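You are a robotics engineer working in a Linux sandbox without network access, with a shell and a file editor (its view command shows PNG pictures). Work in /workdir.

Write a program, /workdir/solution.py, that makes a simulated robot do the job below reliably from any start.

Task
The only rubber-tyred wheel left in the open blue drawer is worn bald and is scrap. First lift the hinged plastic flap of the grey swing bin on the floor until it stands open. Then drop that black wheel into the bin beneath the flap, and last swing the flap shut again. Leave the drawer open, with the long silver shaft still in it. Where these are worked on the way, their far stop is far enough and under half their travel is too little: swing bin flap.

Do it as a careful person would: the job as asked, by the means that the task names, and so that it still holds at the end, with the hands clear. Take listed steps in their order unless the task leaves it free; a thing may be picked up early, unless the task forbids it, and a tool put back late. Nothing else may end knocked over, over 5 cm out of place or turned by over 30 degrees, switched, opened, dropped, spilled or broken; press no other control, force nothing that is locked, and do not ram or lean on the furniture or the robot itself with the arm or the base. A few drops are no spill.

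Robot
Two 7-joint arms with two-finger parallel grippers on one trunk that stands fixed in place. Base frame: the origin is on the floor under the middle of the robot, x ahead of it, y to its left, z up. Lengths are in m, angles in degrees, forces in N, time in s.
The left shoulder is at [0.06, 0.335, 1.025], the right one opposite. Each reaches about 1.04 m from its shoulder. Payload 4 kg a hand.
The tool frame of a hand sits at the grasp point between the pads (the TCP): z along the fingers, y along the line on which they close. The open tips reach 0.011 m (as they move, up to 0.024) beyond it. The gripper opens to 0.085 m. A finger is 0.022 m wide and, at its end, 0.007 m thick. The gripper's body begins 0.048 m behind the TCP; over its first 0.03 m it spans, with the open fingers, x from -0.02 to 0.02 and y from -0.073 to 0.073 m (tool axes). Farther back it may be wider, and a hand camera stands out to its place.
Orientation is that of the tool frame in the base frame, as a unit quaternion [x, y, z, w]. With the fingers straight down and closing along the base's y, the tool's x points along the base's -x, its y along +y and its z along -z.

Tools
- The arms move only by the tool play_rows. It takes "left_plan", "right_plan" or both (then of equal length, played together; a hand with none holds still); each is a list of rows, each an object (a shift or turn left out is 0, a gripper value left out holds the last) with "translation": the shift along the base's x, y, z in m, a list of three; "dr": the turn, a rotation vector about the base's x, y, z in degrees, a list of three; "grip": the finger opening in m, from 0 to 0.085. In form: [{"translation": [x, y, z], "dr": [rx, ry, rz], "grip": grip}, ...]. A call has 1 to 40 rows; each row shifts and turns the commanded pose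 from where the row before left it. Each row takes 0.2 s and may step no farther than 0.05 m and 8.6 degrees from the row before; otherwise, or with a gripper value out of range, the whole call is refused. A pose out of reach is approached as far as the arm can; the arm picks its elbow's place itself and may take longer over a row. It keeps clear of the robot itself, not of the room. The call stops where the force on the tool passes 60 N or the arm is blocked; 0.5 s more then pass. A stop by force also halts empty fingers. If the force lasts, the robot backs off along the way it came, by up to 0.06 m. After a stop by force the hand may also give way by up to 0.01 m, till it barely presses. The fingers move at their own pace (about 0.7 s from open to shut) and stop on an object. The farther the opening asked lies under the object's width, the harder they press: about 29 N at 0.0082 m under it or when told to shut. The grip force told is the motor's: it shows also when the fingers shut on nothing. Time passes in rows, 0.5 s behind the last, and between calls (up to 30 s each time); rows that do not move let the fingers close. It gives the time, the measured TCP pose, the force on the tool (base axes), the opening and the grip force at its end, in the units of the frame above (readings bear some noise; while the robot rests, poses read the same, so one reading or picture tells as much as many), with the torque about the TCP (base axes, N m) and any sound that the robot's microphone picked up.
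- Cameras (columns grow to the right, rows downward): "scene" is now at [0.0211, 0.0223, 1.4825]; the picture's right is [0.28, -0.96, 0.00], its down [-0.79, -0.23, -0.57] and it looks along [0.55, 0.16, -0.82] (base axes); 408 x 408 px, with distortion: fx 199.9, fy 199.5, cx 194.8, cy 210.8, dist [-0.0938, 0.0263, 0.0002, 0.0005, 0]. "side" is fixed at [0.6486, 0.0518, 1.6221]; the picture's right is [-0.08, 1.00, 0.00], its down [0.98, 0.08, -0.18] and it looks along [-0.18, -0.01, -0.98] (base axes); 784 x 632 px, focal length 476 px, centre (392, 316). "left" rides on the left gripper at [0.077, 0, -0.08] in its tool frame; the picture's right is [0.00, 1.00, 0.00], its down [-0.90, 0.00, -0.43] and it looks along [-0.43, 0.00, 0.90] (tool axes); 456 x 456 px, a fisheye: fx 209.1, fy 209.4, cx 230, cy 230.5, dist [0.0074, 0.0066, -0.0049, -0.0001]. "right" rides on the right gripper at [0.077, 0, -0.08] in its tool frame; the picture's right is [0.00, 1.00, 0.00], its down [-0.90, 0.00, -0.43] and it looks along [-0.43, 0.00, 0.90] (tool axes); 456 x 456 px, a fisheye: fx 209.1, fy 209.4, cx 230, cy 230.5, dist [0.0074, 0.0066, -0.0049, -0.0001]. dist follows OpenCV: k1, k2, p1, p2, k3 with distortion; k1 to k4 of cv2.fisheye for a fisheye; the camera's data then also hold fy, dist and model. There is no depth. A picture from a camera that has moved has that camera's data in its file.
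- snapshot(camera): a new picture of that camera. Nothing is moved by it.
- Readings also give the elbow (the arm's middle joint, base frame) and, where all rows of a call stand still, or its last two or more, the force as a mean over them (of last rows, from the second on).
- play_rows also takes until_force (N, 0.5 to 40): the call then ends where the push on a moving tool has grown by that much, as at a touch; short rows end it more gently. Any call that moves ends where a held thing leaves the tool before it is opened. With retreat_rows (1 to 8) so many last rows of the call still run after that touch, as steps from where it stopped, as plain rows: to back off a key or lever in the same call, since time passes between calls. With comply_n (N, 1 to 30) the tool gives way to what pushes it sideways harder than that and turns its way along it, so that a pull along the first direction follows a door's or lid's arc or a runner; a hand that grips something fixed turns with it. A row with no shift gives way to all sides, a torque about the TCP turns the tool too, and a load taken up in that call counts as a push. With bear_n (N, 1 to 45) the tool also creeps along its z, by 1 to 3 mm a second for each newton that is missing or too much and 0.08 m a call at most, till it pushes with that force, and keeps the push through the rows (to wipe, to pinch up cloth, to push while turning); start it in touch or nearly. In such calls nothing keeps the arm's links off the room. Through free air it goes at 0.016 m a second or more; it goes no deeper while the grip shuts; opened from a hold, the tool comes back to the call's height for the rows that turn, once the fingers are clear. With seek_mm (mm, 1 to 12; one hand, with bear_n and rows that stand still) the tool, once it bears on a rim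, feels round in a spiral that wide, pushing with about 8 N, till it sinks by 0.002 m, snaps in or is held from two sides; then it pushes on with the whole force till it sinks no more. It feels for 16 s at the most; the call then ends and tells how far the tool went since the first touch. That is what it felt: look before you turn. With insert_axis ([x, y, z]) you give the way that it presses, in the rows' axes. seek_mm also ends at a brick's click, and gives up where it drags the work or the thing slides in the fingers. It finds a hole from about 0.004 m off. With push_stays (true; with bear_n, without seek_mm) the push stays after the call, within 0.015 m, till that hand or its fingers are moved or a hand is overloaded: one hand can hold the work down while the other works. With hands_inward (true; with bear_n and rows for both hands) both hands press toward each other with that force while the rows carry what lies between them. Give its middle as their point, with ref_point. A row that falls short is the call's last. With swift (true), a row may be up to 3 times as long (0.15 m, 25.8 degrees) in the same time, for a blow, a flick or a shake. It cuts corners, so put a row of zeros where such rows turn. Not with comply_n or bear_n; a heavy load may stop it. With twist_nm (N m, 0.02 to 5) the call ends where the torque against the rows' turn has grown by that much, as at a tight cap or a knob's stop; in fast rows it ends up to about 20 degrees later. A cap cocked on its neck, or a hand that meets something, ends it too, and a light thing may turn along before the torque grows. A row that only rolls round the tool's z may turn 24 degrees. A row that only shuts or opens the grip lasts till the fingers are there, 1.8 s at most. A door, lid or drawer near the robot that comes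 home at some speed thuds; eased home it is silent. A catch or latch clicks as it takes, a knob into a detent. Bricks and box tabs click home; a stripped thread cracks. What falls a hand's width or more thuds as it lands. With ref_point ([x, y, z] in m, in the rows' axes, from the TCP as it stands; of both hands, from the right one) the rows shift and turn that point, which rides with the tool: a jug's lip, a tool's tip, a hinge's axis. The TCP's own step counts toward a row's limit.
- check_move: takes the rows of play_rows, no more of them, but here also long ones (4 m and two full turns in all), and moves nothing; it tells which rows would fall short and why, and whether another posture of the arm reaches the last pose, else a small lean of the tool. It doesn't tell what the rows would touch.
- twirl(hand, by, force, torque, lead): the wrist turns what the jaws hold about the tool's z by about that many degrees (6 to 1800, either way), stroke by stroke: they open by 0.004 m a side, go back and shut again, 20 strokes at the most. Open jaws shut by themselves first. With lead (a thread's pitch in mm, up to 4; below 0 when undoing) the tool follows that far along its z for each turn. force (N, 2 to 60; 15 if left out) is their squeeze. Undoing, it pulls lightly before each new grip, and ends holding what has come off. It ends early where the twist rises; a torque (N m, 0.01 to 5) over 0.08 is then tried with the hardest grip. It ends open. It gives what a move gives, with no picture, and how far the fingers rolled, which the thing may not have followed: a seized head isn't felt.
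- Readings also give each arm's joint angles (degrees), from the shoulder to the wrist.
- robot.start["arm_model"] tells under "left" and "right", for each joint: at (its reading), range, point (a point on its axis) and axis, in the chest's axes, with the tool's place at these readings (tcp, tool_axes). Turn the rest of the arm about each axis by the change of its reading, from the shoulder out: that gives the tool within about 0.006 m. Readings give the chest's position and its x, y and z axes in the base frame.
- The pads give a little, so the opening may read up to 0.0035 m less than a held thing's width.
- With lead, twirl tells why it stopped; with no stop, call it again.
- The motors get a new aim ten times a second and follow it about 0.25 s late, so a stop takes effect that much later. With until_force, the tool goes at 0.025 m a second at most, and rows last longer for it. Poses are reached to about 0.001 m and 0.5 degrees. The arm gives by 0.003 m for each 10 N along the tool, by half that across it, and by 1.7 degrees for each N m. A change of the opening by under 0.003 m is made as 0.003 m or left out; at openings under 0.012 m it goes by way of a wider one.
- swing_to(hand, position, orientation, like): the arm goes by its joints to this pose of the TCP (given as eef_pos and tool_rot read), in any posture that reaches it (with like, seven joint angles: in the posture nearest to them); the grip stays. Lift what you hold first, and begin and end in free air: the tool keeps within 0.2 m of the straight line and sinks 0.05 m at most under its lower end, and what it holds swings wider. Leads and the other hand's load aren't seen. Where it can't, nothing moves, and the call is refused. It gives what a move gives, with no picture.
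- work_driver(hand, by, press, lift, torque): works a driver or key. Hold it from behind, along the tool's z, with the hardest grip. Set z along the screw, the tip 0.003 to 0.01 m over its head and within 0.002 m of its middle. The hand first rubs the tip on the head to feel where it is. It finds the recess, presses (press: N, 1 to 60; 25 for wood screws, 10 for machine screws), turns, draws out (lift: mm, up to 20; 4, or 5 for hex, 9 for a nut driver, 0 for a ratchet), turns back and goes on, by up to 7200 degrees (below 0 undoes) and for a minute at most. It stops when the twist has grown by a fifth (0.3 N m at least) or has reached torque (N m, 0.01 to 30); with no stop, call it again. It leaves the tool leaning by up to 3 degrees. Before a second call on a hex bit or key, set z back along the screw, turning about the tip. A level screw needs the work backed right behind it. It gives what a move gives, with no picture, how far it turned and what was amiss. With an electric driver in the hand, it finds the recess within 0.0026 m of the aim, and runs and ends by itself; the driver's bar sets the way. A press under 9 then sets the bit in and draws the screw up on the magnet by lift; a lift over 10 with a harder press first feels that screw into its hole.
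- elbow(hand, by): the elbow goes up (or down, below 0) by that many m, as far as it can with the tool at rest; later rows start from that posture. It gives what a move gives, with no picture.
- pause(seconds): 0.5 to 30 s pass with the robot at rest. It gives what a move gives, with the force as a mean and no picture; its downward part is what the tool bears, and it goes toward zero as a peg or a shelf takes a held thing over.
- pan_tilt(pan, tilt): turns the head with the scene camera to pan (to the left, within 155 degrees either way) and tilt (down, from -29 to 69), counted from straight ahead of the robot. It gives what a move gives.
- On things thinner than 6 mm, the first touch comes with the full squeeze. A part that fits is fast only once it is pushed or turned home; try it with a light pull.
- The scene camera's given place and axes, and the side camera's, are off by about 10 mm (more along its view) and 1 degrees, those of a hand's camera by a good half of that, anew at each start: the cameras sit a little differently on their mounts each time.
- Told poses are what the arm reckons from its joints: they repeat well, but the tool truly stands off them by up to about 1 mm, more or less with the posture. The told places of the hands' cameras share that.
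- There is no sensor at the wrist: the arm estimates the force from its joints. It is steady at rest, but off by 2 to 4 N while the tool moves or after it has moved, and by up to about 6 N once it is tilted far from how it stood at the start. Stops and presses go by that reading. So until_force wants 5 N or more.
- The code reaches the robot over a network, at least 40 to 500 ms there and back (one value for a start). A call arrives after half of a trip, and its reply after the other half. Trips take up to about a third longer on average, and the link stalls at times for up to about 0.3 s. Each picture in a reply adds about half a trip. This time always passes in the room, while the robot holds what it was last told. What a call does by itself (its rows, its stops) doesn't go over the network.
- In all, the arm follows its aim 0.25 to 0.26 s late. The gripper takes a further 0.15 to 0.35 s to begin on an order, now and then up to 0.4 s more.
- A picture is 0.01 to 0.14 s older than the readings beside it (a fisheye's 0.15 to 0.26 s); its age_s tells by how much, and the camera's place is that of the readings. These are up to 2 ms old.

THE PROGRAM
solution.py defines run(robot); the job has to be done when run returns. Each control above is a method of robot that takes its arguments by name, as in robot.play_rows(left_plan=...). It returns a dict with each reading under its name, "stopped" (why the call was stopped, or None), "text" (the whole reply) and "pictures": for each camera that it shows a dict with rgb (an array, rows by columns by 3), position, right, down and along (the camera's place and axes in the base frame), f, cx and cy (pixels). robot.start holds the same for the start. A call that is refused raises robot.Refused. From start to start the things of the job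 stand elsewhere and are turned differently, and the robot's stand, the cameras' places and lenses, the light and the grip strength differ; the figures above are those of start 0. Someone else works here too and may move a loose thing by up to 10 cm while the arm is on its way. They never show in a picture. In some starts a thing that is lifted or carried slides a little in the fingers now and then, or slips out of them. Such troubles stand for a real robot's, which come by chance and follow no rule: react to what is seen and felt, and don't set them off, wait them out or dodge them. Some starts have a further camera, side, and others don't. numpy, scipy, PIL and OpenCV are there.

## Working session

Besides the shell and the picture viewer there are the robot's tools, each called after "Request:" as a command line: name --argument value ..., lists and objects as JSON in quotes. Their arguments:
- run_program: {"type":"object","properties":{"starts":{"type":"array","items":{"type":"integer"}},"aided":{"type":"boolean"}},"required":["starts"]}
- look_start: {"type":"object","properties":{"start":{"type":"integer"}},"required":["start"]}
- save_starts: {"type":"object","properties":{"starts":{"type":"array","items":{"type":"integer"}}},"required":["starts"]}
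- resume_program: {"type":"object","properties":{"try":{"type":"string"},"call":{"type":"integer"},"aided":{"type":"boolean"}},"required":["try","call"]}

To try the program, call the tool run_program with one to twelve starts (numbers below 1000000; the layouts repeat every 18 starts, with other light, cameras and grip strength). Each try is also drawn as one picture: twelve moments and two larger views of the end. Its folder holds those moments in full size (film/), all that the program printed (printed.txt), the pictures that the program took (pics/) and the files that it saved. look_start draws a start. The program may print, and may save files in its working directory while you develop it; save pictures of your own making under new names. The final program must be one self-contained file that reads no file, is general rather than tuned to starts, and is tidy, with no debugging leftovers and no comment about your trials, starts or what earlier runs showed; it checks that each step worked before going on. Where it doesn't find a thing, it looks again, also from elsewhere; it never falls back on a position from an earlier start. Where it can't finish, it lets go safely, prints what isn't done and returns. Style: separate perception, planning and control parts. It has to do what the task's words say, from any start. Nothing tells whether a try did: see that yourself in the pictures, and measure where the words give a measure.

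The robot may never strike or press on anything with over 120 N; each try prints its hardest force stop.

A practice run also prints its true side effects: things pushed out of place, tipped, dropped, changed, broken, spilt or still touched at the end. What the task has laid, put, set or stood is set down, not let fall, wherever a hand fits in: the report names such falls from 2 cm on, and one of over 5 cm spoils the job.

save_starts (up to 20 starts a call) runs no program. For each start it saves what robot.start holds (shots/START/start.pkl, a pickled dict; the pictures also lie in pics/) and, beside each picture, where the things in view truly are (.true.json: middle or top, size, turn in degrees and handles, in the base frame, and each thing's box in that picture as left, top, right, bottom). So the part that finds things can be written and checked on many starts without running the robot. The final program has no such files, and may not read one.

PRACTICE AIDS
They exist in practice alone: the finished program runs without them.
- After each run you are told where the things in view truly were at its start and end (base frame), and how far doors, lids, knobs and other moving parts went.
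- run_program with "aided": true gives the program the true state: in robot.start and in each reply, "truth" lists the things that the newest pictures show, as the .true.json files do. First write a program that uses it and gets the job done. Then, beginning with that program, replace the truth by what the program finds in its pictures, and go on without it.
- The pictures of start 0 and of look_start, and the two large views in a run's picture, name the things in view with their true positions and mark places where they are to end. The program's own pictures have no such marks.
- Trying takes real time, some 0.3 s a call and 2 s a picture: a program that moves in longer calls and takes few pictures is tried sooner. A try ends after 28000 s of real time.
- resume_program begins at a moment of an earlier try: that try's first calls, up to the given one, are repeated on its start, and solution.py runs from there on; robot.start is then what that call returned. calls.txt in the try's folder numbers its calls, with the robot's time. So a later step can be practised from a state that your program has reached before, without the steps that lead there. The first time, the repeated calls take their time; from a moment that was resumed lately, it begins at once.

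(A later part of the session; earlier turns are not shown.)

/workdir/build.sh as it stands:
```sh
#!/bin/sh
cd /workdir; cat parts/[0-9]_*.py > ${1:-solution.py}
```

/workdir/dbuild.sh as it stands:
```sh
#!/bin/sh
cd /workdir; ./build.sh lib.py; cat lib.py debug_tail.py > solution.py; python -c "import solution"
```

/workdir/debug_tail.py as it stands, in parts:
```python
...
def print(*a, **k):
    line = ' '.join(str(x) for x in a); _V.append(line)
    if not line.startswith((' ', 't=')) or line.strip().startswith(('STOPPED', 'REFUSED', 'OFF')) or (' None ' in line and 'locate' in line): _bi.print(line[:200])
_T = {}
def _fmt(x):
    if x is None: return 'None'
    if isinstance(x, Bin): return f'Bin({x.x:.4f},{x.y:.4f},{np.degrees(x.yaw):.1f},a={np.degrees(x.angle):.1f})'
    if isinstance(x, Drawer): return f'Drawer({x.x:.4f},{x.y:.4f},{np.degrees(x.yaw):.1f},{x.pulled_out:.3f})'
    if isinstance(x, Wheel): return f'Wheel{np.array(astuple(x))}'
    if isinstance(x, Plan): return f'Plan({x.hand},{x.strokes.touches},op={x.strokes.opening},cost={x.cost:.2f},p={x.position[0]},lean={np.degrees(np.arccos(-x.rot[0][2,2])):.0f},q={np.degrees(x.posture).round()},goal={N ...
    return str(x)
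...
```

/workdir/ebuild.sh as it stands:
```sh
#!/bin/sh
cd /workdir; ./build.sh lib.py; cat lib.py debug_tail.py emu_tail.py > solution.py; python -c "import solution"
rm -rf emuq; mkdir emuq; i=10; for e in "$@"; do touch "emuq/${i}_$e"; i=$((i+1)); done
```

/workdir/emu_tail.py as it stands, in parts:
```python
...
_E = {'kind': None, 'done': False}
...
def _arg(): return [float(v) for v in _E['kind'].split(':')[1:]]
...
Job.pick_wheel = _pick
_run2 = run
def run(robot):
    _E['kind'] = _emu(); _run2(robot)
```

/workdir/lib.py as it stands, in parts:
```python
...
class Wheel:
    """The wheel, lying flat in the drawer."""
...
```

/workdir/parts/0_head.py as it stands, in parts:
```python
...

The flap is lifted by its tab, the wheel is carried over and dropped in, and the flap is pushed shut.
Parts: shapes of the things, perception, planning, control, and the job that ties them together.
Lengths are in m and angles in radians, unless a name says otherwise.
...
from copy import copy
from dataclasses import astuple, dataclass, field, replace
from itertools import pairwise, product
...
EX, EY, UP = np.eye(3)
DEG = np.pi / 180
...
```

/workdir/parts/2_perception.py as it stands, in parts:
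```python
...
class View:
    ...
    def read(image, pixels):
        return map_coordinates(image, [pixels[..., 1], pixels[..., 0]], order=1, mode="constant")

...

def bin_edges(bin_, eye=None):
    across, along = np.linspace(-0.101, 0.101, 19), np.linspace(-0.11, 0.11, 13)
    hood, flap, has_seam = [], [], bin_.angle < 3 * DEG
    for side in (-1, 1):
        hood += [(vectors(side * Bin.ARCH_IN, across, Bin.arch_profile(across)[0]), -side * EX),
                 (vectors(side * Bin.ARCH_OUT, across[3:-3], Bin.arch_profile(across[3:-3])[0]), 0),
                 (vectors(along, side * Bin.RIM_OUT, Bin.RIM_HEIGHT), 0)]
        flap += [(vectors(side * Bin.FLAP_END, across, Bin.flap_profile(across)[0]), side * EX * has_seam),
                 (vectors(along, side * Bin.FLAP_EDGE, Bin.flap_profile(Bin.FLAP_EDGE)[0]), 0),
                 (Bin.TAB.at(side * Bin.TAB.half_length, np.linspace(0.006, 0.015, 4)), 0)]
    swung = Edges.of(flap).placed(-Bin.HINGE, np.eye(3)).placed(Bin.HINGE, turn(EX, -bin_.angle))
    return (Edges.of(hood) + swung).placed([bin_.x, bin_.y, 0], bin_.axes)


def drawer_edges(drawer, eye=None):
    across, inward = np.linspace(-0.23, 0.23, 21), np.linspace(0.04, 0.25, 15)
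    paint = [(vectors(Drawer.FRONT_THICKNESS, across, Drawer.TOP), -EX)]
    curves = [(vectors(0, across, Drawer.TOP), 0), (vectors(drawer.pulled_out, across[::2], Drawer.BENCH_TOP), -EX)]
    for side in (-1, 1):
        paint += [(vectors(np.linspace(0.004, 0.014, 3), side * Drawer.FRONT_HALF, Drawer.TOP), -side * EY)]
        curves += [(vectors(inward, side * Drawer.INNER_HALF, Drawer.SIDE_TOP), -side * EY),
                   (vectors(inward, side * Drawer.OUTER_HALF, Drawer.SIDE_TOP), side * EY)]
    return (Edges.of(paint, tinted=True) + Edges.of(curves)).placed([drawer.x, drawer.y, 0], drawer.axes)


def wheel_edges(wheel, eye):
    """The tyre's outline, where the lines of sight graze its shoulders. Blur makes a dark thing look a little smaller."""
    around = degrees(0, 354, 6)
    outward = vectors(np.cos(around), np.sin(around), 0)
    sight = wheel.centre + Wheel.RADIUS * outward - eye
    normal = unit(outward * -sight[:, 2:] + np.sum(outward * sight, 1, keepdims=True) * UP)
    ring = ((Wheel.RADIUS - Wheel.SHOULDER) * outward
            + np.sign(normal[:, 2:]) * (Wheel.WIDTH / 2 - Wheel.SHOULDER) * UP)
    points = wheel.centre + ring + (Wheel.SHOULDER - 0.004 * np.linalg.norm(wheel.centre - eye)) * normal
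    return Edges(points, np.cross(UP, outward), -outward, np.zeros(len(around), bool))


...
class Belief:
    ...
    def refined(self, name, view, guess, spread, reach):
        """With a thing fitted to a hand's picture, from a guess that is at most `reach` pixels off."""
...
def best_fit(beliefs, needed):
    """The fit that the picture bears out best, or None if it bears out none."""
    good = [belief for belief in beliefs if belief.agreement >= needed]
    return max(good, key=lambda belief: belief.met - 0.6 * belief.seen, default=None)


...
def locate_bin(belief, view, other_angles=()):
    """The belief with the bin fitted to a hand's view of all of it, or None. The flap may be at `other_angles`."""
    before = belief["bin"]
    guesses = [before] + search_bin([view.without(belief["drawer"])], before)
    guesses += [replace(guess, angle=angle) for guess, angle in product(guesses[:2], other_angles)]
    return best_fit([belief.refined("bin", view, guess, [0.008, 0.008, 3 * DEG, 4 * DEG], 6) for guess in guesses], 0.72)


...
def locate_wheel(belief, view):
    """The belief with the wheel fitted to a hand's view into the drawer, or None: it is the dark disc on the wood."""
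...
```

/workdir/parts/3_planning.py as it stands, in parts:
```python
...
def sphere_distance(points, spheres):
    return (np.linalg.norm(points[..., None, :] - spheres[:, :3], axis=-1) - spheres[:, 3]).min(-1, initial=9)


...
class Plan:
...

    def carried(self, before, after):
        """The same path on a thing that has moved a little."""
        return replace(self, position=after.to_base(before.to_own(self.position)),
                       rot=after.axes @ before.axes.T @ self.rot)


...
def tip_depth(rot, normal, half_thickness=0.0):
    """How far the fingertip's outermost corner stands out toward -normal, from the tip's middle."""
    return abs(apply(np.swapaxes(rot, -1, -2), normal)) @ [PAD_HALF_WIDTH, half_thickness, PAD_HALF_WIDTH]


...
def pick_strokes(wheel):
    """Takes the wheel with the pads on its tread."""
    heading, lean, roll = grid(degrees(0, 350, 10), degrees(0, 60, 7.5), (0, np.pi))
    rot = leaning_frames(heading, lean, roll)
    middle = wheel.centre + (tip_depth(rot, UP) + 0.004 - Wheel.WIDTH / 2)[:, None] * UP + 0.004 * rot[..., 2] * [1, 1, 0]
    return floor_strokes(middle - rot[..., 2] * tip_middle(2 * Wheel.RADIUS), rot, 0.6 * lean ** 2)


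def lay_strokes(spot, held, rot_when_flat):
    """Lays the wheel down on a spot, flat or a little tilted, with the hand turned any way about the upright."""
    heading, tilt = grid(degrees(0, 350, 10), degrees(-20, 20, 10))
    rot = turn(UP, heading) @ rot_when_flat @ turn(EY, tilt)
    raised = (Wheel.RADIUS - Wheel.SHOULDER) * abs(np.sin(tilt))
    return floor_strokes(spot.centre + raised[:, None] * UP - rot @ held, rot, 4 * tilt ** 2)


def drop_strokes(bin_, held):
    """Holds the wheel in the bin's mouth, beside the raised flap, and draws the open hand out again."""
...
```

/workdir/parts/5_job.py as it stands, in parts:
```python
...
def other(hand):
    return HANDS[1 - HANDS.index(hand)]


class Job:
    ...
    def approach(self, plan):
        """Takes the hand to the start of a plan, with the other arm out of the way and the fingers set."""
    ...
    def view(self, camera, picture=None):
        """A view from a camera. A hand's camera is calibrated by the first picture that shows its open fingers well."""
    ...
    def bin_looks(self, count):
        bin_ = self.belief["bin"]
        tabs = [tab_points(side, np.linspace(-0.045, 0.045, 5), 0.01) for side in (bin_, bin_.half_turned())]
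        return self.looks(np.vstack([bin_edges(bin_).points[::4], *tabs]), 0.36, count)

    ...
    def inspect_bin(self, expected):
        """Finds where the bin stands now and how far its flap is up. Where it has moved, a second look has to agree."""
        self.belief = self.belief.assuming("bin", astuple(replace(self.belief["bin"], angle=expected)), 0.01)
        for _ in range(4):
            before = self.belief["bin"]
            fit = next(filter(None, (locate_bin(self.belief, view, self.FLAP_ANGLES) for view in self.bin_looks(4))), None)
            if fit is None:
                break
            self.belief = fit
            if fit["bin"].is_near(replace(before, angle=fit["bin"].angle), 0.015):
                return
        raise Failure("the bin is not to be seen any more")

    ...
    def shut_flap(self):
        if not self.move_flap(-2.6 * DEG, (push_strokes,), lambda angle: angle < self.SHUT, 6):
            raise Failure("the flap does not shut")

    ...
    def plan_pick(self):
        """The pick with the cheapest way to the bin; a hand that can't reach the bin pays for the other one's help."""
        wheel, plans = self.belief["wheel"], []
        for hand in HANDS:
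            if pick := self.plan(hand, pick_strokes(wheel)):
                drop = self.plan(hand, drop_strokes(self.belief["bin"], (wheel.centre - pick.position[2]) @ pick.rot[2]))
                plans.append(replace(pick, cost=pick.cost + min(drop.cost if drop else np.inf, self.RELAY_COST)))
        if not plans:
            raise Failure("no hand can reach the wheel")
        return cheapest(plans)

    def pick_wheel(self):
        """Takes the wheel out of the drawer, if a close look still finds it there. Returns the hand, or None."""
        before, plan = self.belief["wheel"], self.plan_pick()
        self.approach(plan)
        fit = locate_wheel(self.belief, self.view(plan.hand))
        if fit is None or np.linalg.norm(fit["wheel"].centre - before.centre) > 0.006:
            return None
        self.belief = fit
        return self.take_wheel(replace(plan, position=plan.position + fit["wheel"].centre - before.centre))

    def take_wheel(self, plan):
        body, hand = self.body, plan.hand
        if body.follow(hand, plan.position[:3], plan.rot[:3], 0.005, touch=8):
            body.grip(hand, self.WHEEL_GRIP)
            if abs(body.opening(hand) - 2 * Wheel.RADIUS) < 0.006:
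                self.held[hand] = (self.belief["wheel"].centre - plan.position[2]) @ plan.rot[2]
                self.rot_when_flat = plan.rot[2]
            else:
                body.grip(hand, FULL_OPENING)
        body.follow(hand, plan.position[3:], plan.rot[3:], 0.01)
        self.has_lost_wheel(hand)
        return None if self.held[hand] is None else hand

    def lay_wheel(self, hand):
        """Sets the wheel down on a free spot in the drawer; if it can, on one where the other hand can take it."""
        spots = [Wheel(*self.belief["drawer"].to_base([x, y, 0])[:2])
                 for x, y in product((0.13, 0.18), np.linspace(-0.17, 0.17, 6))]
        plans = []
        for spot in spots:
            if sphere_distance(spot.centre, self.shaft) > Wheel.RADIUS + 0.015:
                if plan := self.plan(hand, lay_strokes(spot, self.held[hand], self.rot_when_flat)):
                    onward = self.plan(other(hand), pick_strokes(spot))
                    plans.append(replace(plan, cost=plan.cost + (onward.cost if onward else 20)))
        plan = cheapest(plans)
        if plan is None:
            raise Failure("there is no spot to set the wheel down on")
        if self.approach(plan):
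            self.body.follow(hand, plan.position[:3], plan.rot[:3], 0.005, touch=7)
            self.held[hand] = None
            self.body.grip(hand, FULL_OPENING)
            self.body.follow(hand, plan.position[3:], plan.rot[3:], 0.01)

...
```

```bash
cd /workdir && python - <<'EOF'
def rep(a,b,cnt=1):
    global s
    assert s.count(a)==cnt,(a,s.count(a))
    s=s.replace(a,b)
p='parts/0_head.py'; s=open(p).read()
rep('astuple, dataclass, field, replace','astuple, dataclass, replace')
rep('''The flap is lifted by its tab, the wheel is carried over and dropped in, and the flap is pushed shut.
''','''The flap is lifted by its tab or its edge, the wheel is carried over and dropped in, and the flap is pushed shut.
''')
open(p,'w').write(s)

p='parts/2_perception.py'; s=open(p).read()
rep('''    """The tyre's outline, where the lines of sight graze its shoulders. Blur makes a dark thing look a little smaller."""''',
    '''    """The tyre's outline, where the lines of sight graze its shoulders; blur makes it look a little smaller."""''')
rep('def bin_edges(bin_, eye=None):\n','def bin_edges(bin_, _eye=None):\n    """The edges of the hood, the flap and the tab, which are the same from any side."""\n')
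rep('def drawer_edges(drawer, eye=None):\n','def drawer_edges(drawer, _eye=None):\n    """The upper edges of the drawer\'s front and sides, and the edge of the bench above it."""\n')
rep('''    return best_fit([belief.refined("bin", view, guess, [0.008, 0.008, 3 * DEG, 4 * DEG], 6) for guess in guesses], 0.72)
''','''    spread = [0.008, 0.008, 3 * DEG, 4 * DEG]
    return best_fit([belief.refined("bin", view, guess, spread, 6) for guess in guesses], 0.72)
''')
open(p,'w').write(s)

p='parts/3_planning.py'; s=open(p).read()
rep('''    middle = wheel.centre + (tip_depth(rot, UP) + 0.004 - Wheel.WIDTH / 2)[:, None] * UP + 0.004 * rot[..., 2] * [1, 1, 0]
''','''    raised = tip_depth(rot, UP) + 0.004 - Wheel.WIDTH / 2
    middle = wheel.centre + raised[:, None] * UP + 0.004 * rot[..., 2] * [1, 1, 0]
''')
rep('''    def carried(self, before, after):''','''    def in_tool(self, point):
        """A point in the frame of the tool, when that is at the middle of the path."""
        middle = len(self.position) // 2
        return (point - self.position[middle]) @ self.rot[middle]

    def carried(self, before, after):''')
open(p,'w').write(s)

p='parts/5_job.py'; s=open(p).read()
rep('''            fit = next(filter(None, (locate_bin(self.belief, view, self.FLAP_ANGLES) for view in self.bin_looks(4))), None)
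            if fit is None:
                break
''','''            fits = (locate_bin(self.belief, view, self.FLAP_ANGLES) for view in self.bin_looks(4))
            if (fit := next(filter(None, fits), None)) is None:
                break
''')
rep('drop_strokes(self.belief["bin"], (wheel.centre - pick.position[2]) @ pick.rot[2]))','drop_strokes(self.belief["bin"], pick.in_tool(wheel.centre)))')
rep('(self.belief["wheel"].centre - plan.position[2]) @ plan.rot[2]','plan.in_tool(self.belief["wheel"].centre)')
a=s.index('    def pick_wheel'); b=s.index('    def take_wheel')
s=s[:a]+'''    def pick_wheel(self):
        """Goes to the wheel, following it by close looks if it moves, and takes it. Returns the hand, or None."""
        for _ in range(3):
            before, plan = self.belief["wheel"], self.plan_pick()
            self.approach(plan)
            if (fit := locate_wheel(self.belief, self.view(plan.hand))) is None:
                break
            self.belief, shift = fit, fit["wheel"].centre - before.centre
            if np.linalg.norm(shift) < 0.006:
                return self.take_wheel(replace(plan, position=plan.position + shift))
        return None

'''+s[b:]
rep('''    def take_wheel(self, plan):
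''','''    def take_wheel(self, plan):
        """Grips the wheel and lifts it. Returns the hand if the fingers stand as wide as the wheel, else None."""
''')
rep('''        for spot in spots:
            if sphere_distance(spot.centre, self.shaft) > Wheel.RADIUS + 0.015:
                if plan := self.plan(hand, lay_strokes(spot, self.held[hand], self.rot_when_flat)):
                    onward = self.plan(other(hand), pick_strokes(spot))
                    plans.append(replace(plan, cost=plan.cost + (onward.cost if onward else 20)))
''','''        free = [spot for spot in spots if sphere_distance(spot.centre, self.shaft) > Wheel.RADIUS + 0.015]
        for spot in free + [self.belief["wheel"]]:
            if plan := self.plan(hand, lay_strokes(spot, self.held[hand], self.rot_when_flat)):
                onward = self.plan(other(hand), pick_strokes(spot))
                plans.append(replace(plan, cost=plan.cost + (onward.cost if onward else 20)))
''')
rep('''        plans = []
        free = [spot for spot in spots if sphere_distance(spot.centre, self.shaft) > Wheel.RADIUS + 0.015]
''','''        free = [spot for spot in spots if sphere_distance(spot.centre, self.shaft) > Wheel.RADIUS + 0.015]
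        plans = []
''')
open(p,'w').write(s)

p='emu_tail.py'; s=open(p).read()
rep('''_run2 = run
''','''_sb, _sd, _N = search_bin, search_drawer, [0]
def search_bin(views, before=None):
    if before is None and _E['kind'] and _E['kind'].startswith('nobin') and _N[0] < _arg()[0]:
        _N[0] += 1; print('EMULATING nobin'); return []
    r = _sb(views, before)
    if before is None: print('  search_bin', [_fmt(x) for x in r])
    return r
def search_drawer(views):
    if _E['kind'] and _E['kind'].startswith('nodrawer') and _N[0] < _arg()[0]:
        _N[0] += 1; print('EMULATING nodrawer'); return []
    r = _sd(views); print('  search_drawer', [_fmt(x) for x in r]); return r
_run2 = run
''')
open(p,'w').write(s)
EOF
awk 'length>120 {print FILENAME": "FNR": "length": "$0}' parts/*.py
./ebuild.sh nobin:1 nobin:2 nobin:3 nodrawer:1 nodrawer:3 bin-binwheel:0.03:0.09:-20 bin-binwheel:-0.08:-0.02:25 bin-shutflap:0.05:0.08:-25; sed -n '/def plan_pick/,$p' parts/5_job.py
```

```text
    def plan_pick(self):
        """The pick with the cheapest way to the bin; a hand that can't reach the bin pays for the other one's help."""
        wheel, plans = self.belief["wheel"], []
        for hand in HANDS:
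            if pick := self.plan(hand, pick_strokes(wheel)):
                drop = self.plan(hand, drop_strokes(self.belief["bin"], pick.in_tool(wheel.centre)))
                plans.append(replace(pick, cost=pick.cost + min(drop.cost if drop else np.inf, self.RELAY_COST)))
        if not plans:
            raise Failure("no hand can reach the wheel")
        return cheapest(plans)

    def pick_wheel(self):
        """Goes to the wheel, following it by close looks if it moves, and takes it. Returns the hand, or None."""
        for _ in range(3):
            before, plan = self.belief["wheel"], self.plan_pick()
            self.approach(plan)
            if (fit := locate_wheel(self.belief, self.view(plan.hand))) is None:
                break
            self.belief, shift = fit, fit["wheel"].centre - before.centre
            if np.linalg.norm(shift) < 0.006:
                return self.take_wheel(replace(plan, position=plan.position + shift))
        return None

    def take_wheel(self, plan):
        """Grips the wheel and lifts it. Returns the hand if the fingers stand as wide as the wheel, else None."""
        body, hand = self.body, plan.hand
        if body.follow(hand, plan.position[:3], plan.rot[:3], 0.005, touch=8):
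            body.grip(hand, self.WHEEL_GRIP)
            if abs(body.opening(hand) - 2 * Wheel.RADIUS) < 0.006:
                self.held[hand] = plan.in_tool(self.belief["wheel"].centre)
                self.rot_when_flat = plan.rot[2]
            else:
                body.grip(hand, FULL_OPENING)
        body.follow(hand, plan.position[3:], plan.rot[3:], 0.01)
        self.has_lost_wheel(hand)
        return None if self.held[hand] is None else hand

    def lay_wheel(self, hand):
        """Sets the wheel down on a free spot in the drawer; if it can, on one where the other hand can take it."""
        spots = [Wheel(*self.belief["drawer"].to_base([x, y, 0])[:2])
                 for x, y in product((0.13, 0.18), np.linspace(-0.17, 0.17, 6))]
        free = [spot for spot in spots if sphere_distance(spot.centre, self.shaft) > Wheel.RADIUS + 0.015]
        plans = []
        for spot in free + [self.belief["wheel"]]:
            if plan := self.plan(hand, lay_strokes(spot, self.held[hand], self.rot_when_flat)):
                onward = self.plan(other(hand), pick_strokes(spot))
                plans.append(replace(plan, cost=plan.cost + (onward.cost if onward else 20)))
        plan = cheapest(plans)
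        if plan is None:
            raise Failure("there is no spot to set the wheel down on")
        if self.approach(plan):
            self.body.follow(hand, plan.position[:3], plan.rot[:3], 0.005, touch=7)
            self.held[hand] = None
            self.body.grip(hand, FULL_OPENING)
            self.body.follow(hand, plan.position[3:], plan.rot[3:], 0.01)

    def release_wheel(self, plan):
        """Lowers the wheel into the bin's mouth and lets go. Returns whether it was heard to land."""
        body, hand, thuds = self.body, plan.hand, self.body.thuds
        lowered = body.follow(hand, plan.position, plan.rot, 0.01, touch=8)
        if not self.has_lost_wheel(hand) and lowered:
            self.held[hand] = None
            body.grip(hand, FULL_OPENING)
        body.wait(1.0)
        body.follow(hand, plan.position[:1], plan.rot[:1], 0.015)
        return self.held[hand] is None and body.thuds > thuds

    def drop_wheel(self, hand):
        """Lets the wheel fall into the bin. Returns whether it did; if not, the hand is empty all the same."""
        blind = False
        for _ in range(3):
            before = self.belief["bin"]
            plan = self.plan(hand, drop_strokes(before, self.held[hand]))
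            if plan is None or plan.cost > self.RELAY_COST + 1 or before.angle < self.OPEN_ENOUGH:
                break
            if not self.approach(plan):
                return False
            plan = self.settle_on_bin(plan, blind)
            if plan is not None and self.release_wheel(plan):
                return True
            self.inspect_bin(before.angle)
            if self.held[hand] is None:
                return False
            blind = plan is None and self.belief["bin"].is_near(before)
        self.lay_wheel(hand)
        return False

    def bin_wheel(self):
        for _ in range(10):
            if not self.find_wheel():
                if self.rot_when_flat is None:
                    raise Failure("the wheel is not to be seen in the drawer")
                raise Doubt("the wheel has left the fingers, and is neither known to be in the bin nor in the drawer")
            hand = self.pick_wheel()
            if hand is not None and self.drop_wheel(hand):
                self.inspect_bin(self.belief["bin"].angle)
                return
            if self.belief["bin"].angle < self.OPEN_ENOUGH:
                self.open_flap()
        raise Failure("the wheel does not get into the bin")

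    # Beginning and end ---------------------------------------------------------------------------------------------

    def get_bearings(self):
        pictures = self.body.readings["pictures"]
        views = [self.view(camera, pictures.get(camera)) for camera in ("scene",) + HANDS]
        self.find_drawer(views)
        self.find_bin(views)

    def clear_hands(self):
        """Sets down what a hand still holds, and takes both arms away."""
        for hand in sorted(HANDS, key=lambda hand: self.held[hand] is None):
            if self.held[hand] is not None:
                self.lay_wheel(hand)
            self.rest(hand)


def run(robot):
    job = Job(robot)
    steps = [("find the drawer and the bin", job.get_bearings), ("lift the flap open", job.open_flap),
             ("drop the wheel into the bin", job.bin_wheel), ("swing the flap shut", job.shut_flap)]
    for done, (name, step) in enumerate(steps):
        try:
            step()
            print(f"Done: {name}.")
        except Doubt as reason:
            print(f"Perhaps not done: {name}, as {reason}.")
        except (Failure, robot.Refused) as reason:
            print(f"Stopped, as {reason}. Not done: {'; '.join(name for name, _ in steps[done:])}.")
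            break
    try:
        job.clear_hands()
    except (Failure, robot.Refused) as reason:
        print(f"The arms stay where they are, as {reason}.")
```

Request:
run_program --starts '[54,55,56,57,59,60,61,64]' --aided true

```text
start 54: the program ran to its end; ended at 219 s after 94 calls; force stops 0; side effects: none; picture: runs/013_start54/film.png
truly, at the start (base frame, m): swing bin flap middle [0.492, 0.445, 0.456], turned to 0.0 degrees (shut 0.0, open -62.0); bald wheel middle [0.779, -0.178, 0.702], turned 75.0 degrees; swing bin middle [0.491, 0.447, 0.249], turned 20.0 degrees
truly, at the end (base frame, m): swing bin flap middle [0.491, 0.447, 0.456], turned to 0.5 degrees (shut 0.0, open -62.0); bald wheel middle [0.447, 0.368, 0.017], turned 133.0 degrees; swing bin middle [0.49, 0.449, 0.249], turned 21.0 degrees
truly, parts that move: swing bin flap turns from 0 (shut) to -62 (open) degrees: 0 at the start, -62 to 0.5 on the way, 0.5 at the end; wheel drawer slides from 0 (shut) to 400 (open) mm: 300 at the start, 300 to 300 on the way, 300 at the end; gear drawer slides from 0 (shut) to 400 (open) mm: 0 at the start, 0 to 0 on the way, 0 at the end
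EMULATING nodrawer
Done: find the drawer and the bin.
  OFF by 0.0006 m, 3.0 deg
Done: lift the flap open.
Done: drop the wheel into the bin.
  OFF by 0.0005 m, 4.3 deg
Done: swing the flap shut.

start 55: the program ran to its end; ended at 210 s after 98 calls; force stops 0; side effects: none; picture: runs/013_start55/film.png
truly, at the start (base frame, m): swing bin flap middle [0.644, 0.555, 0.456], turned to 0.0 degrees (shut 0.0, open -62.0); bald wheel middle [0.744, -0.207, 0.702], turned 90.0 degrees; swing bin middle [0.642, 0.555, 0.249], turned 78.0 degrees; hex shaft middle [0.74, -0.045, 0.695], turned -90.0 degrees; wheel drawer middle [0.805, -0.145, 0.71], slid to 0.3 (shut 0.0, open 0.4)
truly, at the end (base frame, m): swing bin flap middle [0.638, 0.557, 0.456], turned to 1.0 degrees (shut 0.0, open -62.0); bald wheel middle [0.598, 0.564, 0.017], turned 135.0 degrees; swing bin middle [0.636, 0.557, 0.249], turned 77.0 degrees
truly, parts that move: swing bin flap turns from 0 (shut) to -62 (open) degrees: 0 at the start, -60.8 to 1 on the way, 1 at the end; wheel drawer slides from 0 (shut) to 400 (open) mm: 300 at the start, 299.9 to 300 on the way, 299.9 at the end; gear drawer slides from 0 (shut) to 400 (open) mm: 0 at the start, 0 to 0 on the way, 0 at the end
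EMULATING nodrawer
EMULATING nodrawer
EMULATING nodrawer
Done: find the drawer and the bin.
Done: lift the flap open.
  OFF by 0.0002 m, 3.9 deg
Done: drop the wheel into the bin.
Done: swing the flap shut.

start 56: the program ran to its end; ended at 239 s after 98 calls; force stops 0; side effects: none; picture: runs/013_start56/film.png
truly, at the start (base frame, m): swing bin flap middle [0.475, 0.232, 0.456], turned to 0.0 degrees (shut 0.0, open -62.0); bald wheel middle [0.766, -0.363, 0.702], turned -32.0 degrees; swing bin middle [0.477, 0.232, 0.249], turned -101.0 degrees; hex shaft middle [0.74, -0.095, 0.695], turned -90.0 degrees; wheel drawer middle [0.805, -0.195, 0.71], slid to 0.3 (shut 0.0, open 0.4)
truly, at the end (base frame, m): swing bin flap middle [0.476, 0.231, 0.456], turned to 1.2 degrees (shut 0.0, open -62.0); bald wheel middle [0.526, 0.173, 0.017], turned 32.0 degrees; swing bin middle [0.478, 0.231, 0.249], turned -102.0 degrees
truly, parts that move: swing bin flap turns from 0 (shut) to -62 (open) degrees: 0 at the start, -61.4 to 1.2 on the way, 1.2 at the end; wheel drawer slides from 0 (shut) to 400 (open) mm: 300 at the start, 299.9 to 300 on the way, 299.9 at the end
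EMULATING nobin
EMULATING nobin
Done: find the drawer and the bin.
Done: lift the flap open.
Done: drop the wheel into the bin.
Done: swing the flap shut.

start 57: the program ran to its end; ended at 209 s after 89 calls; force stops 0; side effects: none; picture: runs/013_start57/film.png
truly, at the start (base frame, m): swing bin flap middle [0.554, 0.274, 0.456], turned to 0.0 degrees (shut 0.0, open -62.0); bald wheel middle [0.828, -0.207, 0.702], turned 113.0 degrees; swing bin middle [0.552, 0.273, 0.249], turned 121.0 degrees; hex shaft middle [0.79, -0.045, 0.695], turned -90.0 degrees
truly, at the end (base frame, m): swing bin flap middle [0.552, 0.272, 0.456], turned to 0.7 degrees (shut 0.0, open -62.0); bald wheel middle [0.5, 0.244, 0.017], turned 144.0 degrees; swing bin middle [0.55, 0.271, 0.249], turned 122.0 degrees
truly, parts that move: swing bin flap turns from 0 (shut) to -62 (open) degrees: 0 at the start, -62 to 0.7 on the way, 0.7 at the end; wheel drawer slides from 0 (shut) to 400 (open) mm: 300 at the start, 300 to 300 on the way, 300 at the end
EMULATING nobin
Done: find the drawer and the bin.
Done: lift the flap open.
  OFF by 0.0006 m, 4.5 deg
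Done: drop the wheel into the bin.
Done: swing the flap shut.

start 59: the program ran to its end; ended at 203 s after 88 calls; force stops 0; side effects: none; picture: runs/013_start59/film.png
truly, at the start (base frame, m): swing bin flap middle [0.624, 0.476, 0.456], turned to 0.0 degrees (shut 0.0, open -62.0); bald wheel middle [0.787, -0.163, 0.702], turned -52.0 degrees; swing bin middle [0.623, 0.478, 0.249], turned 28.0 degrees; hex shaft middle [0.74, -0.045, 0.695], turned -90.0 degrees
truly, at the end (base frame, m): swing bin flap middle [0.623, 0.478, 0.456], turned to -0.5 degrees (shut 0.0, open -62.0); bald wheel middle [0.593, 0.467, 0.017], turned 71.0 degrees; swing bin middle [0.621, 0.48, 0.249], turned 28.0 degrees
truly, parts that move: swing bin flap turns from 0 (shut) to -62 (open) degrees: 0 at the start, -61.8 to 0.6 on the way, -0.5 at the end; wheel drawer slides from 0 (shut) to 400 (open) mm: 300 at the start, 300 to 300 on the way, 300 at the end; module two wheel turns from 0 (shut) to 360 (open) degrees: -0 at the start, -0 to -0 on the way, -0 at the end; gear drawer slides from 0 (shut) to 400 (open) mm: 0 at the start, 0 to 0 on the way, 0 at the end
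Done: find the drawer and the bin.
Done: lift the flap open.
EMULATING bin-binwheel:0.03:0.09:-20
Done: drop the wheel into the bin.
Done: swing the flap shut.

start 60: the program ran to its end; ended at 227 s after 94 calls; force stops 0; side effects: none; picture: runs/013_start60/film.png
truly, at the start (base frame, m): swing bin flap middle [0.435, 0.314, 0.456], turned to 0.0 degrees (shut 0.0, open -62.0); bald wheel middle [0.672, -0.141, 0.702], turned -105.0 degrees; swing bin middle [0.435, 0.316, 0.249], turned -8.0 degrees; hex shaft middle [0.74, 0.005, 0.695], turned -90.0 degrees; wheel drawer middle [0.805, -0.095, 0.71], slid to 0.3 (shut 0.0, open 0.4)
truly, at the end (base frame, m): swing bin flap middle [0.437, 0.323, 0.455], turned to 1.8 degrees (shut 0.0, open -62.0); bald wheel middle [0.393, 0.375, 0.017], turned -6.0 degrees; swing bin middle [0.438, 0.324, 0.249], turned -9.0 degrees
truly, parts that move: swing bin flap turns from 0 (shut) to -62 (open) degrees: 0 at the start, -61 to 1.8 on the way, 1.8 at the end; wheel drawer slides from 0 (shut) to 400 (open) mm: 300 at the start, 300 to 300 on the way, 300 at the end
Done: find the drawer and the bin.
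Done: lift the flap open.
Done: drop the wheel into the bin.
EMULATING bin-shutflap:0.05:0.08:-25
Done: swing the flap shut.

start 61: the program ran to its end; ended at 226 s after 110 calls; force stops 0; side effects: none; picture: runs/013_start61/film.png
truly, at the start (base frame, m): swing bin flap middle [0.501, 0.225, 0.456], turned to 0.0 degrees (shut 0.0, open -62.0); bald wheel middle [0.724, -0.309, 0.702], turned -101.0 degrees; swing bin middle [0.5, 0.223, 0.249], turned 160.0 degrees; hex shaft middle [0.74, -0.045, 0.695], turned -90.0 degrees
truly, at the end (base frame, m): swing bin flap middle [0.503, 0.226, 0.456], turned to 1.1 degrees (shut 0.0, open -62.0); bald wheel middle [0.573, 0.221, 0.039], turned -92.0 degrees; swing bin middle [0.502, 0.224, 0.249], turned 160.0 degrees
truly, parts that move: swing bin flap turns from 0 (shut) to -62 (open) degrees: 0 at the start, -62 to 1.1 on the way, 1.1 at the end; wheel drawer slides from 0 (shut) to 400 (open) mm: 300 at the start, 300 to 300 on the way, 300 at the end
EMULATING nobin
EMULATING nobin
EMULATING nobin
Done: find the drawer and the bin.
Done: lift the flap open.
Done: drop the wheel into the bin.
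Done: swing the flap shut.

start 64: the program ran to its end; ended at 256 s after 100 calls; force stops 0; side effects: none; picture: runs/013_start64/film.png
truly, at the start (base frame, m): swing bin flap middle [0.487, 0.258, 0.456], turned to 0.0 degrees (shut 0.0, open -62.0); bald wheel middle [0.774, -0.207, 0.702], turned 51.0 degrees; swing bin middle [0.485, 0.26, 0.249], turned 41.0 degrees; wheel drawer middle [0.805, -0.095, 0.71], slid to 0.3 (shut 0.0, open 0.4); hex shaft middle [0.74, 0.005, 0.695], turned -90.0 degrees
truly, at the end (base frame, m): swing bin flap middle [0.486, 0.259, 0.456], turned to 1.0 degrees (shut 0.0, open -62.0); bald wheel middle [0.411, 0.276, 0.017], turned 179.0 degrees; swing bin middle [0.485, 0.26, 0.249], turned 41.0 degrees
truly, parts that move: swing bin flap turns from 0 (shut) to -62 (open) degrees: 0 at the start, -62 to 1 on the way, 1 at the end; wheel drawer slides from 0 (shut) to 400 (open) mm: 300 at the start, 300 to 300 on the way, 300 at the end
Done: find the drawer and the bin.
Done: lift the flap open.
EMULATING bin-binwheel:-0.08:-0.02:25
Done: drop the wheel into the bin.
  OFF by 0.0006 m, 4.0 deg
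Done: swing the flap shut.
```

```bash
cd /workdir && sed -i 's/-2.6 \* DEG/-2.2 * DEG/' parts/5_job.py && sed -i "s/('STOPPED', 'REFUSED', 'OFF')/('STOPPED', 'REFUSED')/" debug_tail.py && ./dbuild.sh && ./build.sh good_v2.py
```

```text
(no output)
```

Request:
run_program --starts '[1001,2014,3027,4040,5053,6066,7079,8092,9105,10118,11131,12144]'

```text
start 1001: the program ran to its end; ended at 216 s after 90 calls; force stops 0; side effects: none; picture: runs/014_start1001/film.png
truly, at the start (base frame, m): swing bin flap middle [0.705, 0.223, 0.456], turned to 0.0 degrees (shut 0.0, open -62.0); bald wheel middle [0.779, -0.355, 0.702], turned 128.0 degrees; swing bin middle [0.703, 0.223, 0.249], turned 90.0 degrees; hex shaft middle [0.74, -0.095, 0.695], turned -90.0 degrees; wheel drawer middle [0.805, -0.195, 0.71], slid to 0.3 (shut 0.0, open 0.4)
truly, at the end (base frame, m): swing bin flap middle [0.702, 0.224, 0.456], turned to 1.2 degrees (shut 0.0, open -62.0); bald wheel middle [0.751, 0.263, 0.017], turned -148.0 degrees; swing bin middle [0.7, 0.224, 0.249], turned 90.0 degrees
truly, parts that move: swing bin flap turns from 0 (shut) to -62 (open) degrees: 0 at the start, -62 to 1.2 on the way, 1.2 at the end; wheel drawer slides from 0 (shut) to 400 (open) mm: 300 at the start, 300 to 300 on the way, 300 at the end; gear drawer slides from 0 (shut) to 400 (open) mm: 0 at the start, 0 to 0 on the way, 0 at the end; module two wheel turns from 0 (shut) to 360 (open) degrees: -0 at the start, -0 to -0 on the way, -0 at the end; module two steering fork turns from 0 (shut) to 360 (open) degrees: 172 at the start, 172 to 172 on the way, 172 at the end
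  locate_drawer[3] None 0.9s
Done: find the drawer and the bin.
Done: lift the flap open.
Done: drop the wheel into the bin.
Done: swing the flap shut.

start 2014: the program ran to its end; ended at 405 s after 143 calls; force stops 0; side effects: none; picture: runs/014_start2014/film.png
truly, at the start (base frame, m): swing bin flap middle [0.726, 0.151, 0.456], turned to 0.0 degrees (shut 0.0, open -62.0); bald wheel middle [0.771, -0.245, 0.702], turned 141.0 degrees; swing bin middle [0.726, 0.153, 0.249], turned 6.0 degrees; wheel drawer middle [0.805, -0.095, 0.71], slid to 0.3 (shut 0.0, open 0.4); hex shaft middle [0.74, 0.005, 0.695], turned -90.0 degrees
truly, at the end (base frame, m): swing bin flap middle [0.727, 0.149, 0.456], turned to 1.0 degrees (shut 0.0, open -62.0); bald wheel middle [0.766, 0.113, 0.017], turned -54.0 degrees; swing bin middle [0.727, 0.151, 0.249], turned 7.0 degrees
truly, parts that move: swing bin flap turns from 0 (shut) to -62 (open) degrees: 0 at the start, -62 to 1 on the way, 1 at the end; wheel drawer slides from 0 (shut) to 400 (open) mm: 300 at the start, 300 to 300 on the way, 300 at the end; gear drawer slides from 0 (shut) to 400 (open) mm: 0 at the start, 0 to 0 on the way, 0 at the end; module two wheel turns from 0 (shut) to 360 (open) degrees: -0 at the start, -0 to -0 on the way, -0 at the end
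Done: find the drawer and the bin.
Done: lift the flap open.
Done: drop the wheel into the bin.
Done: swing the flap shut.

start 3027: the program ran to its end; ended at 215 s after 84 calls; force stops 0; side effects: none; picture: runs/014_start3027/film.png
truly, at the start (base frame, m): swing bin flap middle [0.554, 0.274, 0.456], turned to 0.0 degrees (shut 0.0, open -62.0); bald wheel middle [0.828, -0.207, 0.702], turned 113.0 degrees; swing bin middle [0.552, 0.273, 0.249], turned 121.0 degrees
truly, at the end (base frame, m): swing bin flap middle [0.552, 0.271, 0.455], turned to 1.3 degrees (shut 0.0, open -62.0); bald wheel middle [0.501, 0.234, 0.017], turned 165.0 degrees; swing bin middle [0.55, 0.27, 0.249], turned 121.0 degrees
truly, parts that move: swing bin flap turns from 0 (shut) to -62 (open) degrees: 0 at the start, -61.1 to 1.3 on the way, 1.3 at the end; wheel drawer slides from 0 (shut) to 400 (open) mm: 300 at the start, 300 to 300 on the way, 300 at the end
Done: find the drawer and the bin.
Done: lift the flap open.
Done: drop the wheel into the bin.
Done: swing the flap shut.

start 4040: the program ran to its end; ended at 213 s after 88 calls; force stops 0; side effects: none; picture: runs/014_start4040/film.png
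truly, at the start (base frame, m): swing bin flap middle [0.554, 0.349, 0.456], turned to 0.0 degrees (shut 0.0, open -62.0); bald wheel middle [0.719, -0.323, 0.702], turned -124.0 degrees; swing bin middle [0.552, 0.349, 0.249], turned 99.0 degrees; hex shaft middle [0.74, -0.045, 0.695], turned -90.0 degrees; wheel drawer middle [0.805, -0.145, 0.71], slid to 0.3 (shut 0.0, open 0.4)
truly, at the end (base frame, m): swing bin flap middle [0.549, 0.347, 0.455], turned to 1.4 degrees (shut 0.0, open -62.0); bald wheel middle [0.516, 0.37, 0.017], turned -144.0 degrees; swing bin middle [0.547, 0.347, 0.249], turned 99.0 degrees
truly, parts that move: swing bin flap turns from 0 (shut) to -62 (open) degrees: 0 at the start, -61.5 to 1.4 on the way, 1.4 at the end; wheel drawer slides from 0 (shut) to 400 (open) mm: 300 at the start, 299.9 to 300 on the way, 299.9 at the end
Done: find the drawer and the bin.
Done: lift the flap open.
Done: drop the wheel into the bin.
Done: swing the flap shut.

start 5053: the program ran to its end; ended at 206 s after 81 calls; force stops 0; side effects: none; picture: runs/014_start5053/film.png
truly, at the start (base frame, m): swing bin flap middle [0.634, 0.435, 0.456], turned to 0.0 degrees (shut 0.0, open -62.0); bald wheel middle [0.745, -0.185, 0.702], turned -152.0 degrees; swing bin middle [0.635, 0.433, 0.249], turned -143.0 degrees
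truly, at the end (base frame, m): swing bin flap middle [0.631, 0.435, 0.456], turned to -1.7 degrees (shut 0.0, open -62.0); bald wheel middle [0.647, 0.38, 0.017], turned -146.0 degrees; swing bin middle [0.633, 0.433, 0.249], turned -143.0 degrees
truly, parts that move: swing bin flap turns from 0 (shut) to -62 (open) degrees: 0 at the start, -62 to 0.2 on the way, -1.7 at the end; wheel drawer slides from 0 (shut) to 400 (open) mm: 300 at the start, 300 to 300 on the way, 300 at the end; gear drawer slides from 0 (shut) to 400 (open) mm: 0 at the start, 0 to 0 on the way, 0 at the end
Done: find the drawer and the bin.
Done: lift the flap open.
Done: drop the wheel into the bin.
Done: swing the flap shut.

start 6066: the program ran to its end; ended at 189 s after 74 calls; force stops 0; side effects: none; picture: runs/014_start6066/film.png
truly, at the start (base frame, m): swing bin flap middle [0.492, 0.445, 0.456], turned to 0.0 degrees (shut 0.0, open -62.0); bald wheel middle [0.779, -0.178, 0.702], turned 75.0 degrees; swing bin middle [0.491, 0.447, 0.249], turned 20.0 degrees; hex shaft middle [0.74, -0.045, 0.695], turned -90.0 degrees
truly, at the end (base frame, m): swing bin flap middle [0.493, 0.448, 0.456], turned to -0.2 degrees (shut 0.0, open -62.0); bald wheel middle [0.485, 0.519, 0.039], turned 172.0 degrees; swing bin middle [0.492, 0.451, 0.249], turned 20.0 degrees
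truly, parts that move: swing bin flap turns from 0 (shut) to -62 (open) degrees: 0 at the start, -62 to 0.5 on the way, -0.2 at the end; wheel drawer slides from 0 (shut) to 400 (open) mm: 300 at the start, 300 to 300 on the way, 300 at the end; module two wheel turns from 0 (shut) to 360 (open) degrees: -0 at the start, -0 to -0 on the way, -0 at the end; gear drawer slides from 0 (shut) to 400 (open) mm: 0 at the start, 0 to 0 on the way, 0 at the end
Done: find the drawer and the bin.
Done: lift the flap open.
Done: drop the wheel into the bin.
Done: swing the flap shut.

start 7079: the program ran to its end; ended at 191 s after 76 calls; force stops 0; side effects: none; picture: runs/014_start7079/film.png
truly, at the start (base frame, m): swing bin flap middle [0.624, 0.476, 0.456], turned to 0.0 degrees (shut 0.0, open -62.0); bald wheel middle [0.787, -0.163, 0.702], turned -52.0 degrees; swing bin middle [0.623, 0.478, 0.249], turned 28.0 degrees; hex shaft middle [0.74, -0.045, 0.695], turned -90.0 degrees
truly, at the end (base frame, m): swing bin flap middle [0.623, 0.479, 0.456], turned to 0.5 degrees (shut 0.0, open -62.0); bald wheel middle [0.612, 0.49, 0.017], turned 77.0 degrees; swing bin middle [0.622, 0.481, 0.249], turned 28.0 degrees
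truly, parts that move: swing bin flap turns from 0 (shut) to -62 (open) degrees: 0 at the start, -62 to 0.5 on the way, 0.5 at the end; wheel drawer slides from 0 (shut) to 400 (open) mm: 300 at the start, 300 to 300 on the way, 300 at the end; module two wheel turns from 0 (shut) to 360 (open) degrees: -0 at the start, -0 to -0 on the way, -0 at the end
Done: find the drawer and the bin.
Done: lift the flap open.
Done: drop the wheel into the bin.
Done: swing the flap shut.

start 8092: the program ran to its end; ended at 222 s after 84 calls; force stops 0; side effects: none; picture: runs/014_start8092/film.png
truly, at the start (base frame, m): swing bin flap middle [0.487, 0.258, 0.456], turned to 0.0 degrees (shut 0.0, open -62.0); bald wheel middle [0.774, -0.207, 0.702], turned 51.0 degrees; swing bin middle [0.485, 0.26, 0.249], turned 41.0 degrees; hex shaft middle [0.74, 0.005, 0.695], turned -90.0 degrees; wheel drawer middle [0.805, -0.095, 0.71], slid to 0.3 (shut 0.0, open 0.4)
truly, at the end (base frame, m): swing bin flap middle [0.486, 0.258, 0.456], turned to 0.4 degrees (shut 0.0, open -62.0); bald wheel middle [0.396, 0.262, 0.017], turned 102.0 degrees; swing bin middle [0.485, 0.26, 0.249], turned 41.0 degrees
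truly, parts that move: swing bin flap turns from 0 (shut) to -62 (open) degrees: 0 at the start, -62 to 0.4 on the way, 0.4 at the end; wheel drawer slides from 0 (shut) to 400 (open) mm: 300 at the start, 300 to 300 on the way, 300 at the end
Done: find the drawer and the bin.
Done: lift the flap open.
Done: drop the wheel into the bin.
Done: swing the flap shut.

start 9105: the program ran to its end; ended at 211 s after 79 calls; force stops 0; side effects: none; picture: runs/014_start9105/film.png
truly, at the start (base frame, m): swing bin flap middle [0.633, 0.318, 0.456], turned to 0.0 degrees (shut 0.0, open -62.0); bald wheel middle [0.836, -0.133, 0.702], turned -3.0 degrees; swing bin middle [0.634, 0.316, 0.249], turned -139.0 degrees; hex shaft middle [0.79, 0.005, 0.695], turned -90.0 degrees
truly, at the end (base frame, m): swing bin flap middle [0.633, 0.316, 0.456], turned to -0.2 degrees (shut 0.0, open -62.0); bald wheel middle [0.709, 0.381, 0.039], turned -68.0 degrees; swing bin middle [0.635, 0.314, 0.249], turned -139.0 degrees
truly, parts that move: swing bin flap turns from 0 (shut) to -62 (open) degrees: 0 at the start, -62 to 0.4 on the way, -0.2 at the end; wheel drawer slides from 0 (shut) to 400 (open) mm: 300 at the start, 300 to 300 on the way, 300 at the end
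Done: find the drawer and the bin.
Done: lift the flap open.
Done: drop the wheel into the bin.
Done: swing the flap shut.

start 10118: the program ran to its end; ended at 220 s after 79 calls; force stops 0; side effects: none; picture: runs/014_start10118/film.png
truly, at the start (base frame, m): swing bin flap middle [0.475, 0.232, 0.456], turned to 0.0 degrees (shut 0.0, open -62.0); bald wheel middle [0.766, -0.363, 0.702], turned -32.0 degrees; swing bin middle [0.477, 0.232, 0.249], turned -101.0 degrees; hex shaft middle [0.74, -0.095, 0.695], turned -90.0 degrees; wheel drawer middle [0.805, -0.195, 0.71], slid to 0.3 (shut 0.0, open 0.4)
truly, at the end (base frame, m): swing bin flap middle [0.474, 0.232, 0.456], turned to -0.6 degrees (shut 0.0, open -62.0); bald wheel middle [0.522, 0.159, 0.017], turned 32.0 degrees; swing bin middle [0.477, 0.231, 0.249], turned -101.0 degrees
truly, parts that move: swing bin flap turns from 0 (shut) to -62 (open) degrees: 0 at the start, -59.9 to 0.1 on the way, -0.6 at the end; wheel drawer slides from 0 (shut) to 400 (open) mm: 300 at the start, 299.9 to 300 on the way, 299.9 at the end
Done: find the drawer and the bin.
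Done: lift the flap open.
Done: drop the wheel into the bin.
Done: swing the flap shut.

start 11131: the program ran to its end; ended at 209 s after 91 calls; force stops 0; side effects: none; picture: runs/014_start11131/film.png
truly, at the start (base frame, m): swing bin flap middle [0.501, 0.225, 0.456], turned to 0.0 degrees (shut 0.0, open -62.0); bald wheel middle [0.724, -0.309, 0.702], turned -101.0 degrees; swing bin middle [0.5, 0.223, 0.249], turned 160.0 degrees; hex shaft middle [0.74, -0.045, 0.695], turned -90.0 degrees; wheel drawer middle [0.805, -0.145, 0.71], slid to 0.3 (shut 0.0, open 0.4)
truly, at the end (base frame, m): swing bin flap middle [0.502, 0.228, 0.456], turned to -0.3 degrees (shut 0.0, open -62.0); bald wheel middle [0.494, 0.185, 0.017], turned -83.0 degrees; swing bin middle [0.501, 0.225, 0.249], turned 160.0 degrees
truly, parts that move: swing bin flap turns from 0 (shut) to -62 (open) degrees: 0 at the start, -62 to 0.2 on the way, -0.3 at the end; wheel drawer slides from 0 (shut) to 400 (open) mm: 300 at the start, 300 to 300 on the way, 300 at the end
Done: find the drawer and the bin.
Done: lift the flap open.
Done: drop the wheel into the bin.
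Done: swing the flap shut.

start 12144: the program ran to its end; ended at 210 s after 77 calls; force stops 0; side effects: none; picture: runs/014_start12144/film.png
truly, at the start (base frame, m): swing bin flap middle [0.576, 0.294, 0.456], turned to 0.0 degrees (shut 0.0, open -62.0); bald wheel middle [0.733, -0.184, 0.702], turned -64.0 degrees; swing bin middle [0.577, 0.296, 0.249], turned -15.0 degrees; hex shaft middle [0.74, -0.045, 0.695], turned -90.0 degrees; wheel drawer middle [0.805, -0.145, 0.71], slid to 0.3 (shut 0.0, open 0.4)
truly, at the end (base frame, m): swing bin flap middle [0.577, 0.297, 0.456], turned to 1.0 degrees (shut 0.0, open -62.0); bald wheel middle [0.504, 0.255, 0.017], turned -83.0 degrees; swing bin middle [0.577, 0.298, 0.249], turned -14.0 degrees
truly, parts that move: swing bin flap turns from 0 (shut) to -62 (open) degrees: 0 at the start, -62 to 1 on the way, 1 at the end; wheel drawer slides from 0 (shut) to 400 (open) mm: 300 at the start, 299.9 to 300 on the way, 299.9 at the end; gear drawer slides from 0 (shut) to 400 (open) mm: 0 at the start, 0 to 0 on the way, 0 at the end
Done: find the drawer and the bin.
Done: lift the flap open.
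Done: drop the wheel into the bin.
Done: swing the flap shut.
```

```bash
cd /workdir && for r in runs/01[023]_*; do grep "locate_bin" $r/verbose.txt | tail -1 | sed 's/.*a=\([-0-9.]*\)).*true angle \([-0-9.]*\).*/\1 \2/' | grep -v locate; done | awk '{printf "%s/%s  ", $1, -$2; d=$1+$2; s+=d; q+=d*d; n++} END {print "\nmean", s/n, "sd", sqrt(q/n-(s/n)^2)}'; for r in runs/014_*; do echo $r $(grep "locate_bin" $r/verbose.txt | tail -1); done; grep -h "locate_drawer" runs/014*/verbose.txt | awk '{print $3}' | tr '\n' ' '; echo; grep -h "follow_bin" runs/014*/verbose.txt | awk '{print $3}' | tr '\n' ' '
```

```text
0.3/1  1.0/1.2  -0.6/0  -0.1/1.1  0.0/1.7  -0.8/-1  0.5/0.5  -0.5/-0.2  -1.5/-1.1  0.2/2.2  0.5/0.7  -0.7/-1.1  -1.1/-1.1  -0.1/0.4  -0.7/-0.4  -0.0/-0.2  0.2/0.1  -0.4/0  0.9/0.6  -0.1/-0.5  -0.9/-1  -1.2/-1.2  -0.6/-0.7  0.5/0.5  -1.3/-1.8  -1.5/-1.1  -0.5/-1  
mean -0.225926 sd 0.602828
runs/014_start1001 locate_bin[13] Bin(0.6996,0.2258,89.5,a=-1.0) 142/162 1.8s
runs/014_start10118 locate_bin[12] Bin(0.4757,0.2331,258.1,a=-0.2) 142/162 1.9s
runs/014_start11131 locate_bin[12] Bin(0.5024,0.2251,160.4,a=-0.1) 152/162 2.0s
runs/014_start12144 locate_bin[12] Bin(0.5767,0.2997,346.1,a=-0.7) 139/162 2.0s
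runs/014_start2014 locate_bin[16] Bin(0.7247,0.1508,6.9,a=-0.5) 143/161 1.4s
runs/014_start3027 locate_bin[12] Bin(0.5507,0.2694,121.3,a=-1.4) 153/162 2.3s
runs/014_start4040 locate_bin[12] Bin(0.5462,0.3454,98.2,a=-1.5) 141/162 2.0s
runs/014_start5053 locate_bin[13] Bin(0.6313,0.4339,216.8,a=0.3) 145/162 1.9s
runs/014_start6066 locate_bin[12] Bin(0.4922,0.4503,20.1,a=0.2) 147/162 1.8s
runs/014_start7079 locate_bin[12] Bin(0.6214,0.4810,26.8,a=-0.5) 151/162 2.1s
runs/014_start8092 locate_bin[12] Bin(0.4843,0.2625,41.2,a=-0.0) 149/162 1.9s
runs/014_start9105 locate_bin[12] Bin(0.6333,0.3153,220.9,a=-0.0) 145/162 2.1s
0.9s 104/111 106/106 105/105 110/113 103/105 109/112 105/105 111/111 102/105 105/109 104/104 105/109 106/106 103/109 105/105 107/112 103/103 109/111 100/105 107/111 101/101 103/106 105/105 109/109 
55/64 65/80 74/78 36/49 55/58 82/94 54/61 85/92 66/73 51/66 59/72 87/92 46/64 35/44 74/79 48/69 50/69 45/60 75/83 71/83 51/58 60/70 61/87 60/67 60/68 83/95 41/56 66/72 85/94 51/60 70/76 78/87 54/71 52/58 57/61 70/80 59/66 82/91 
```

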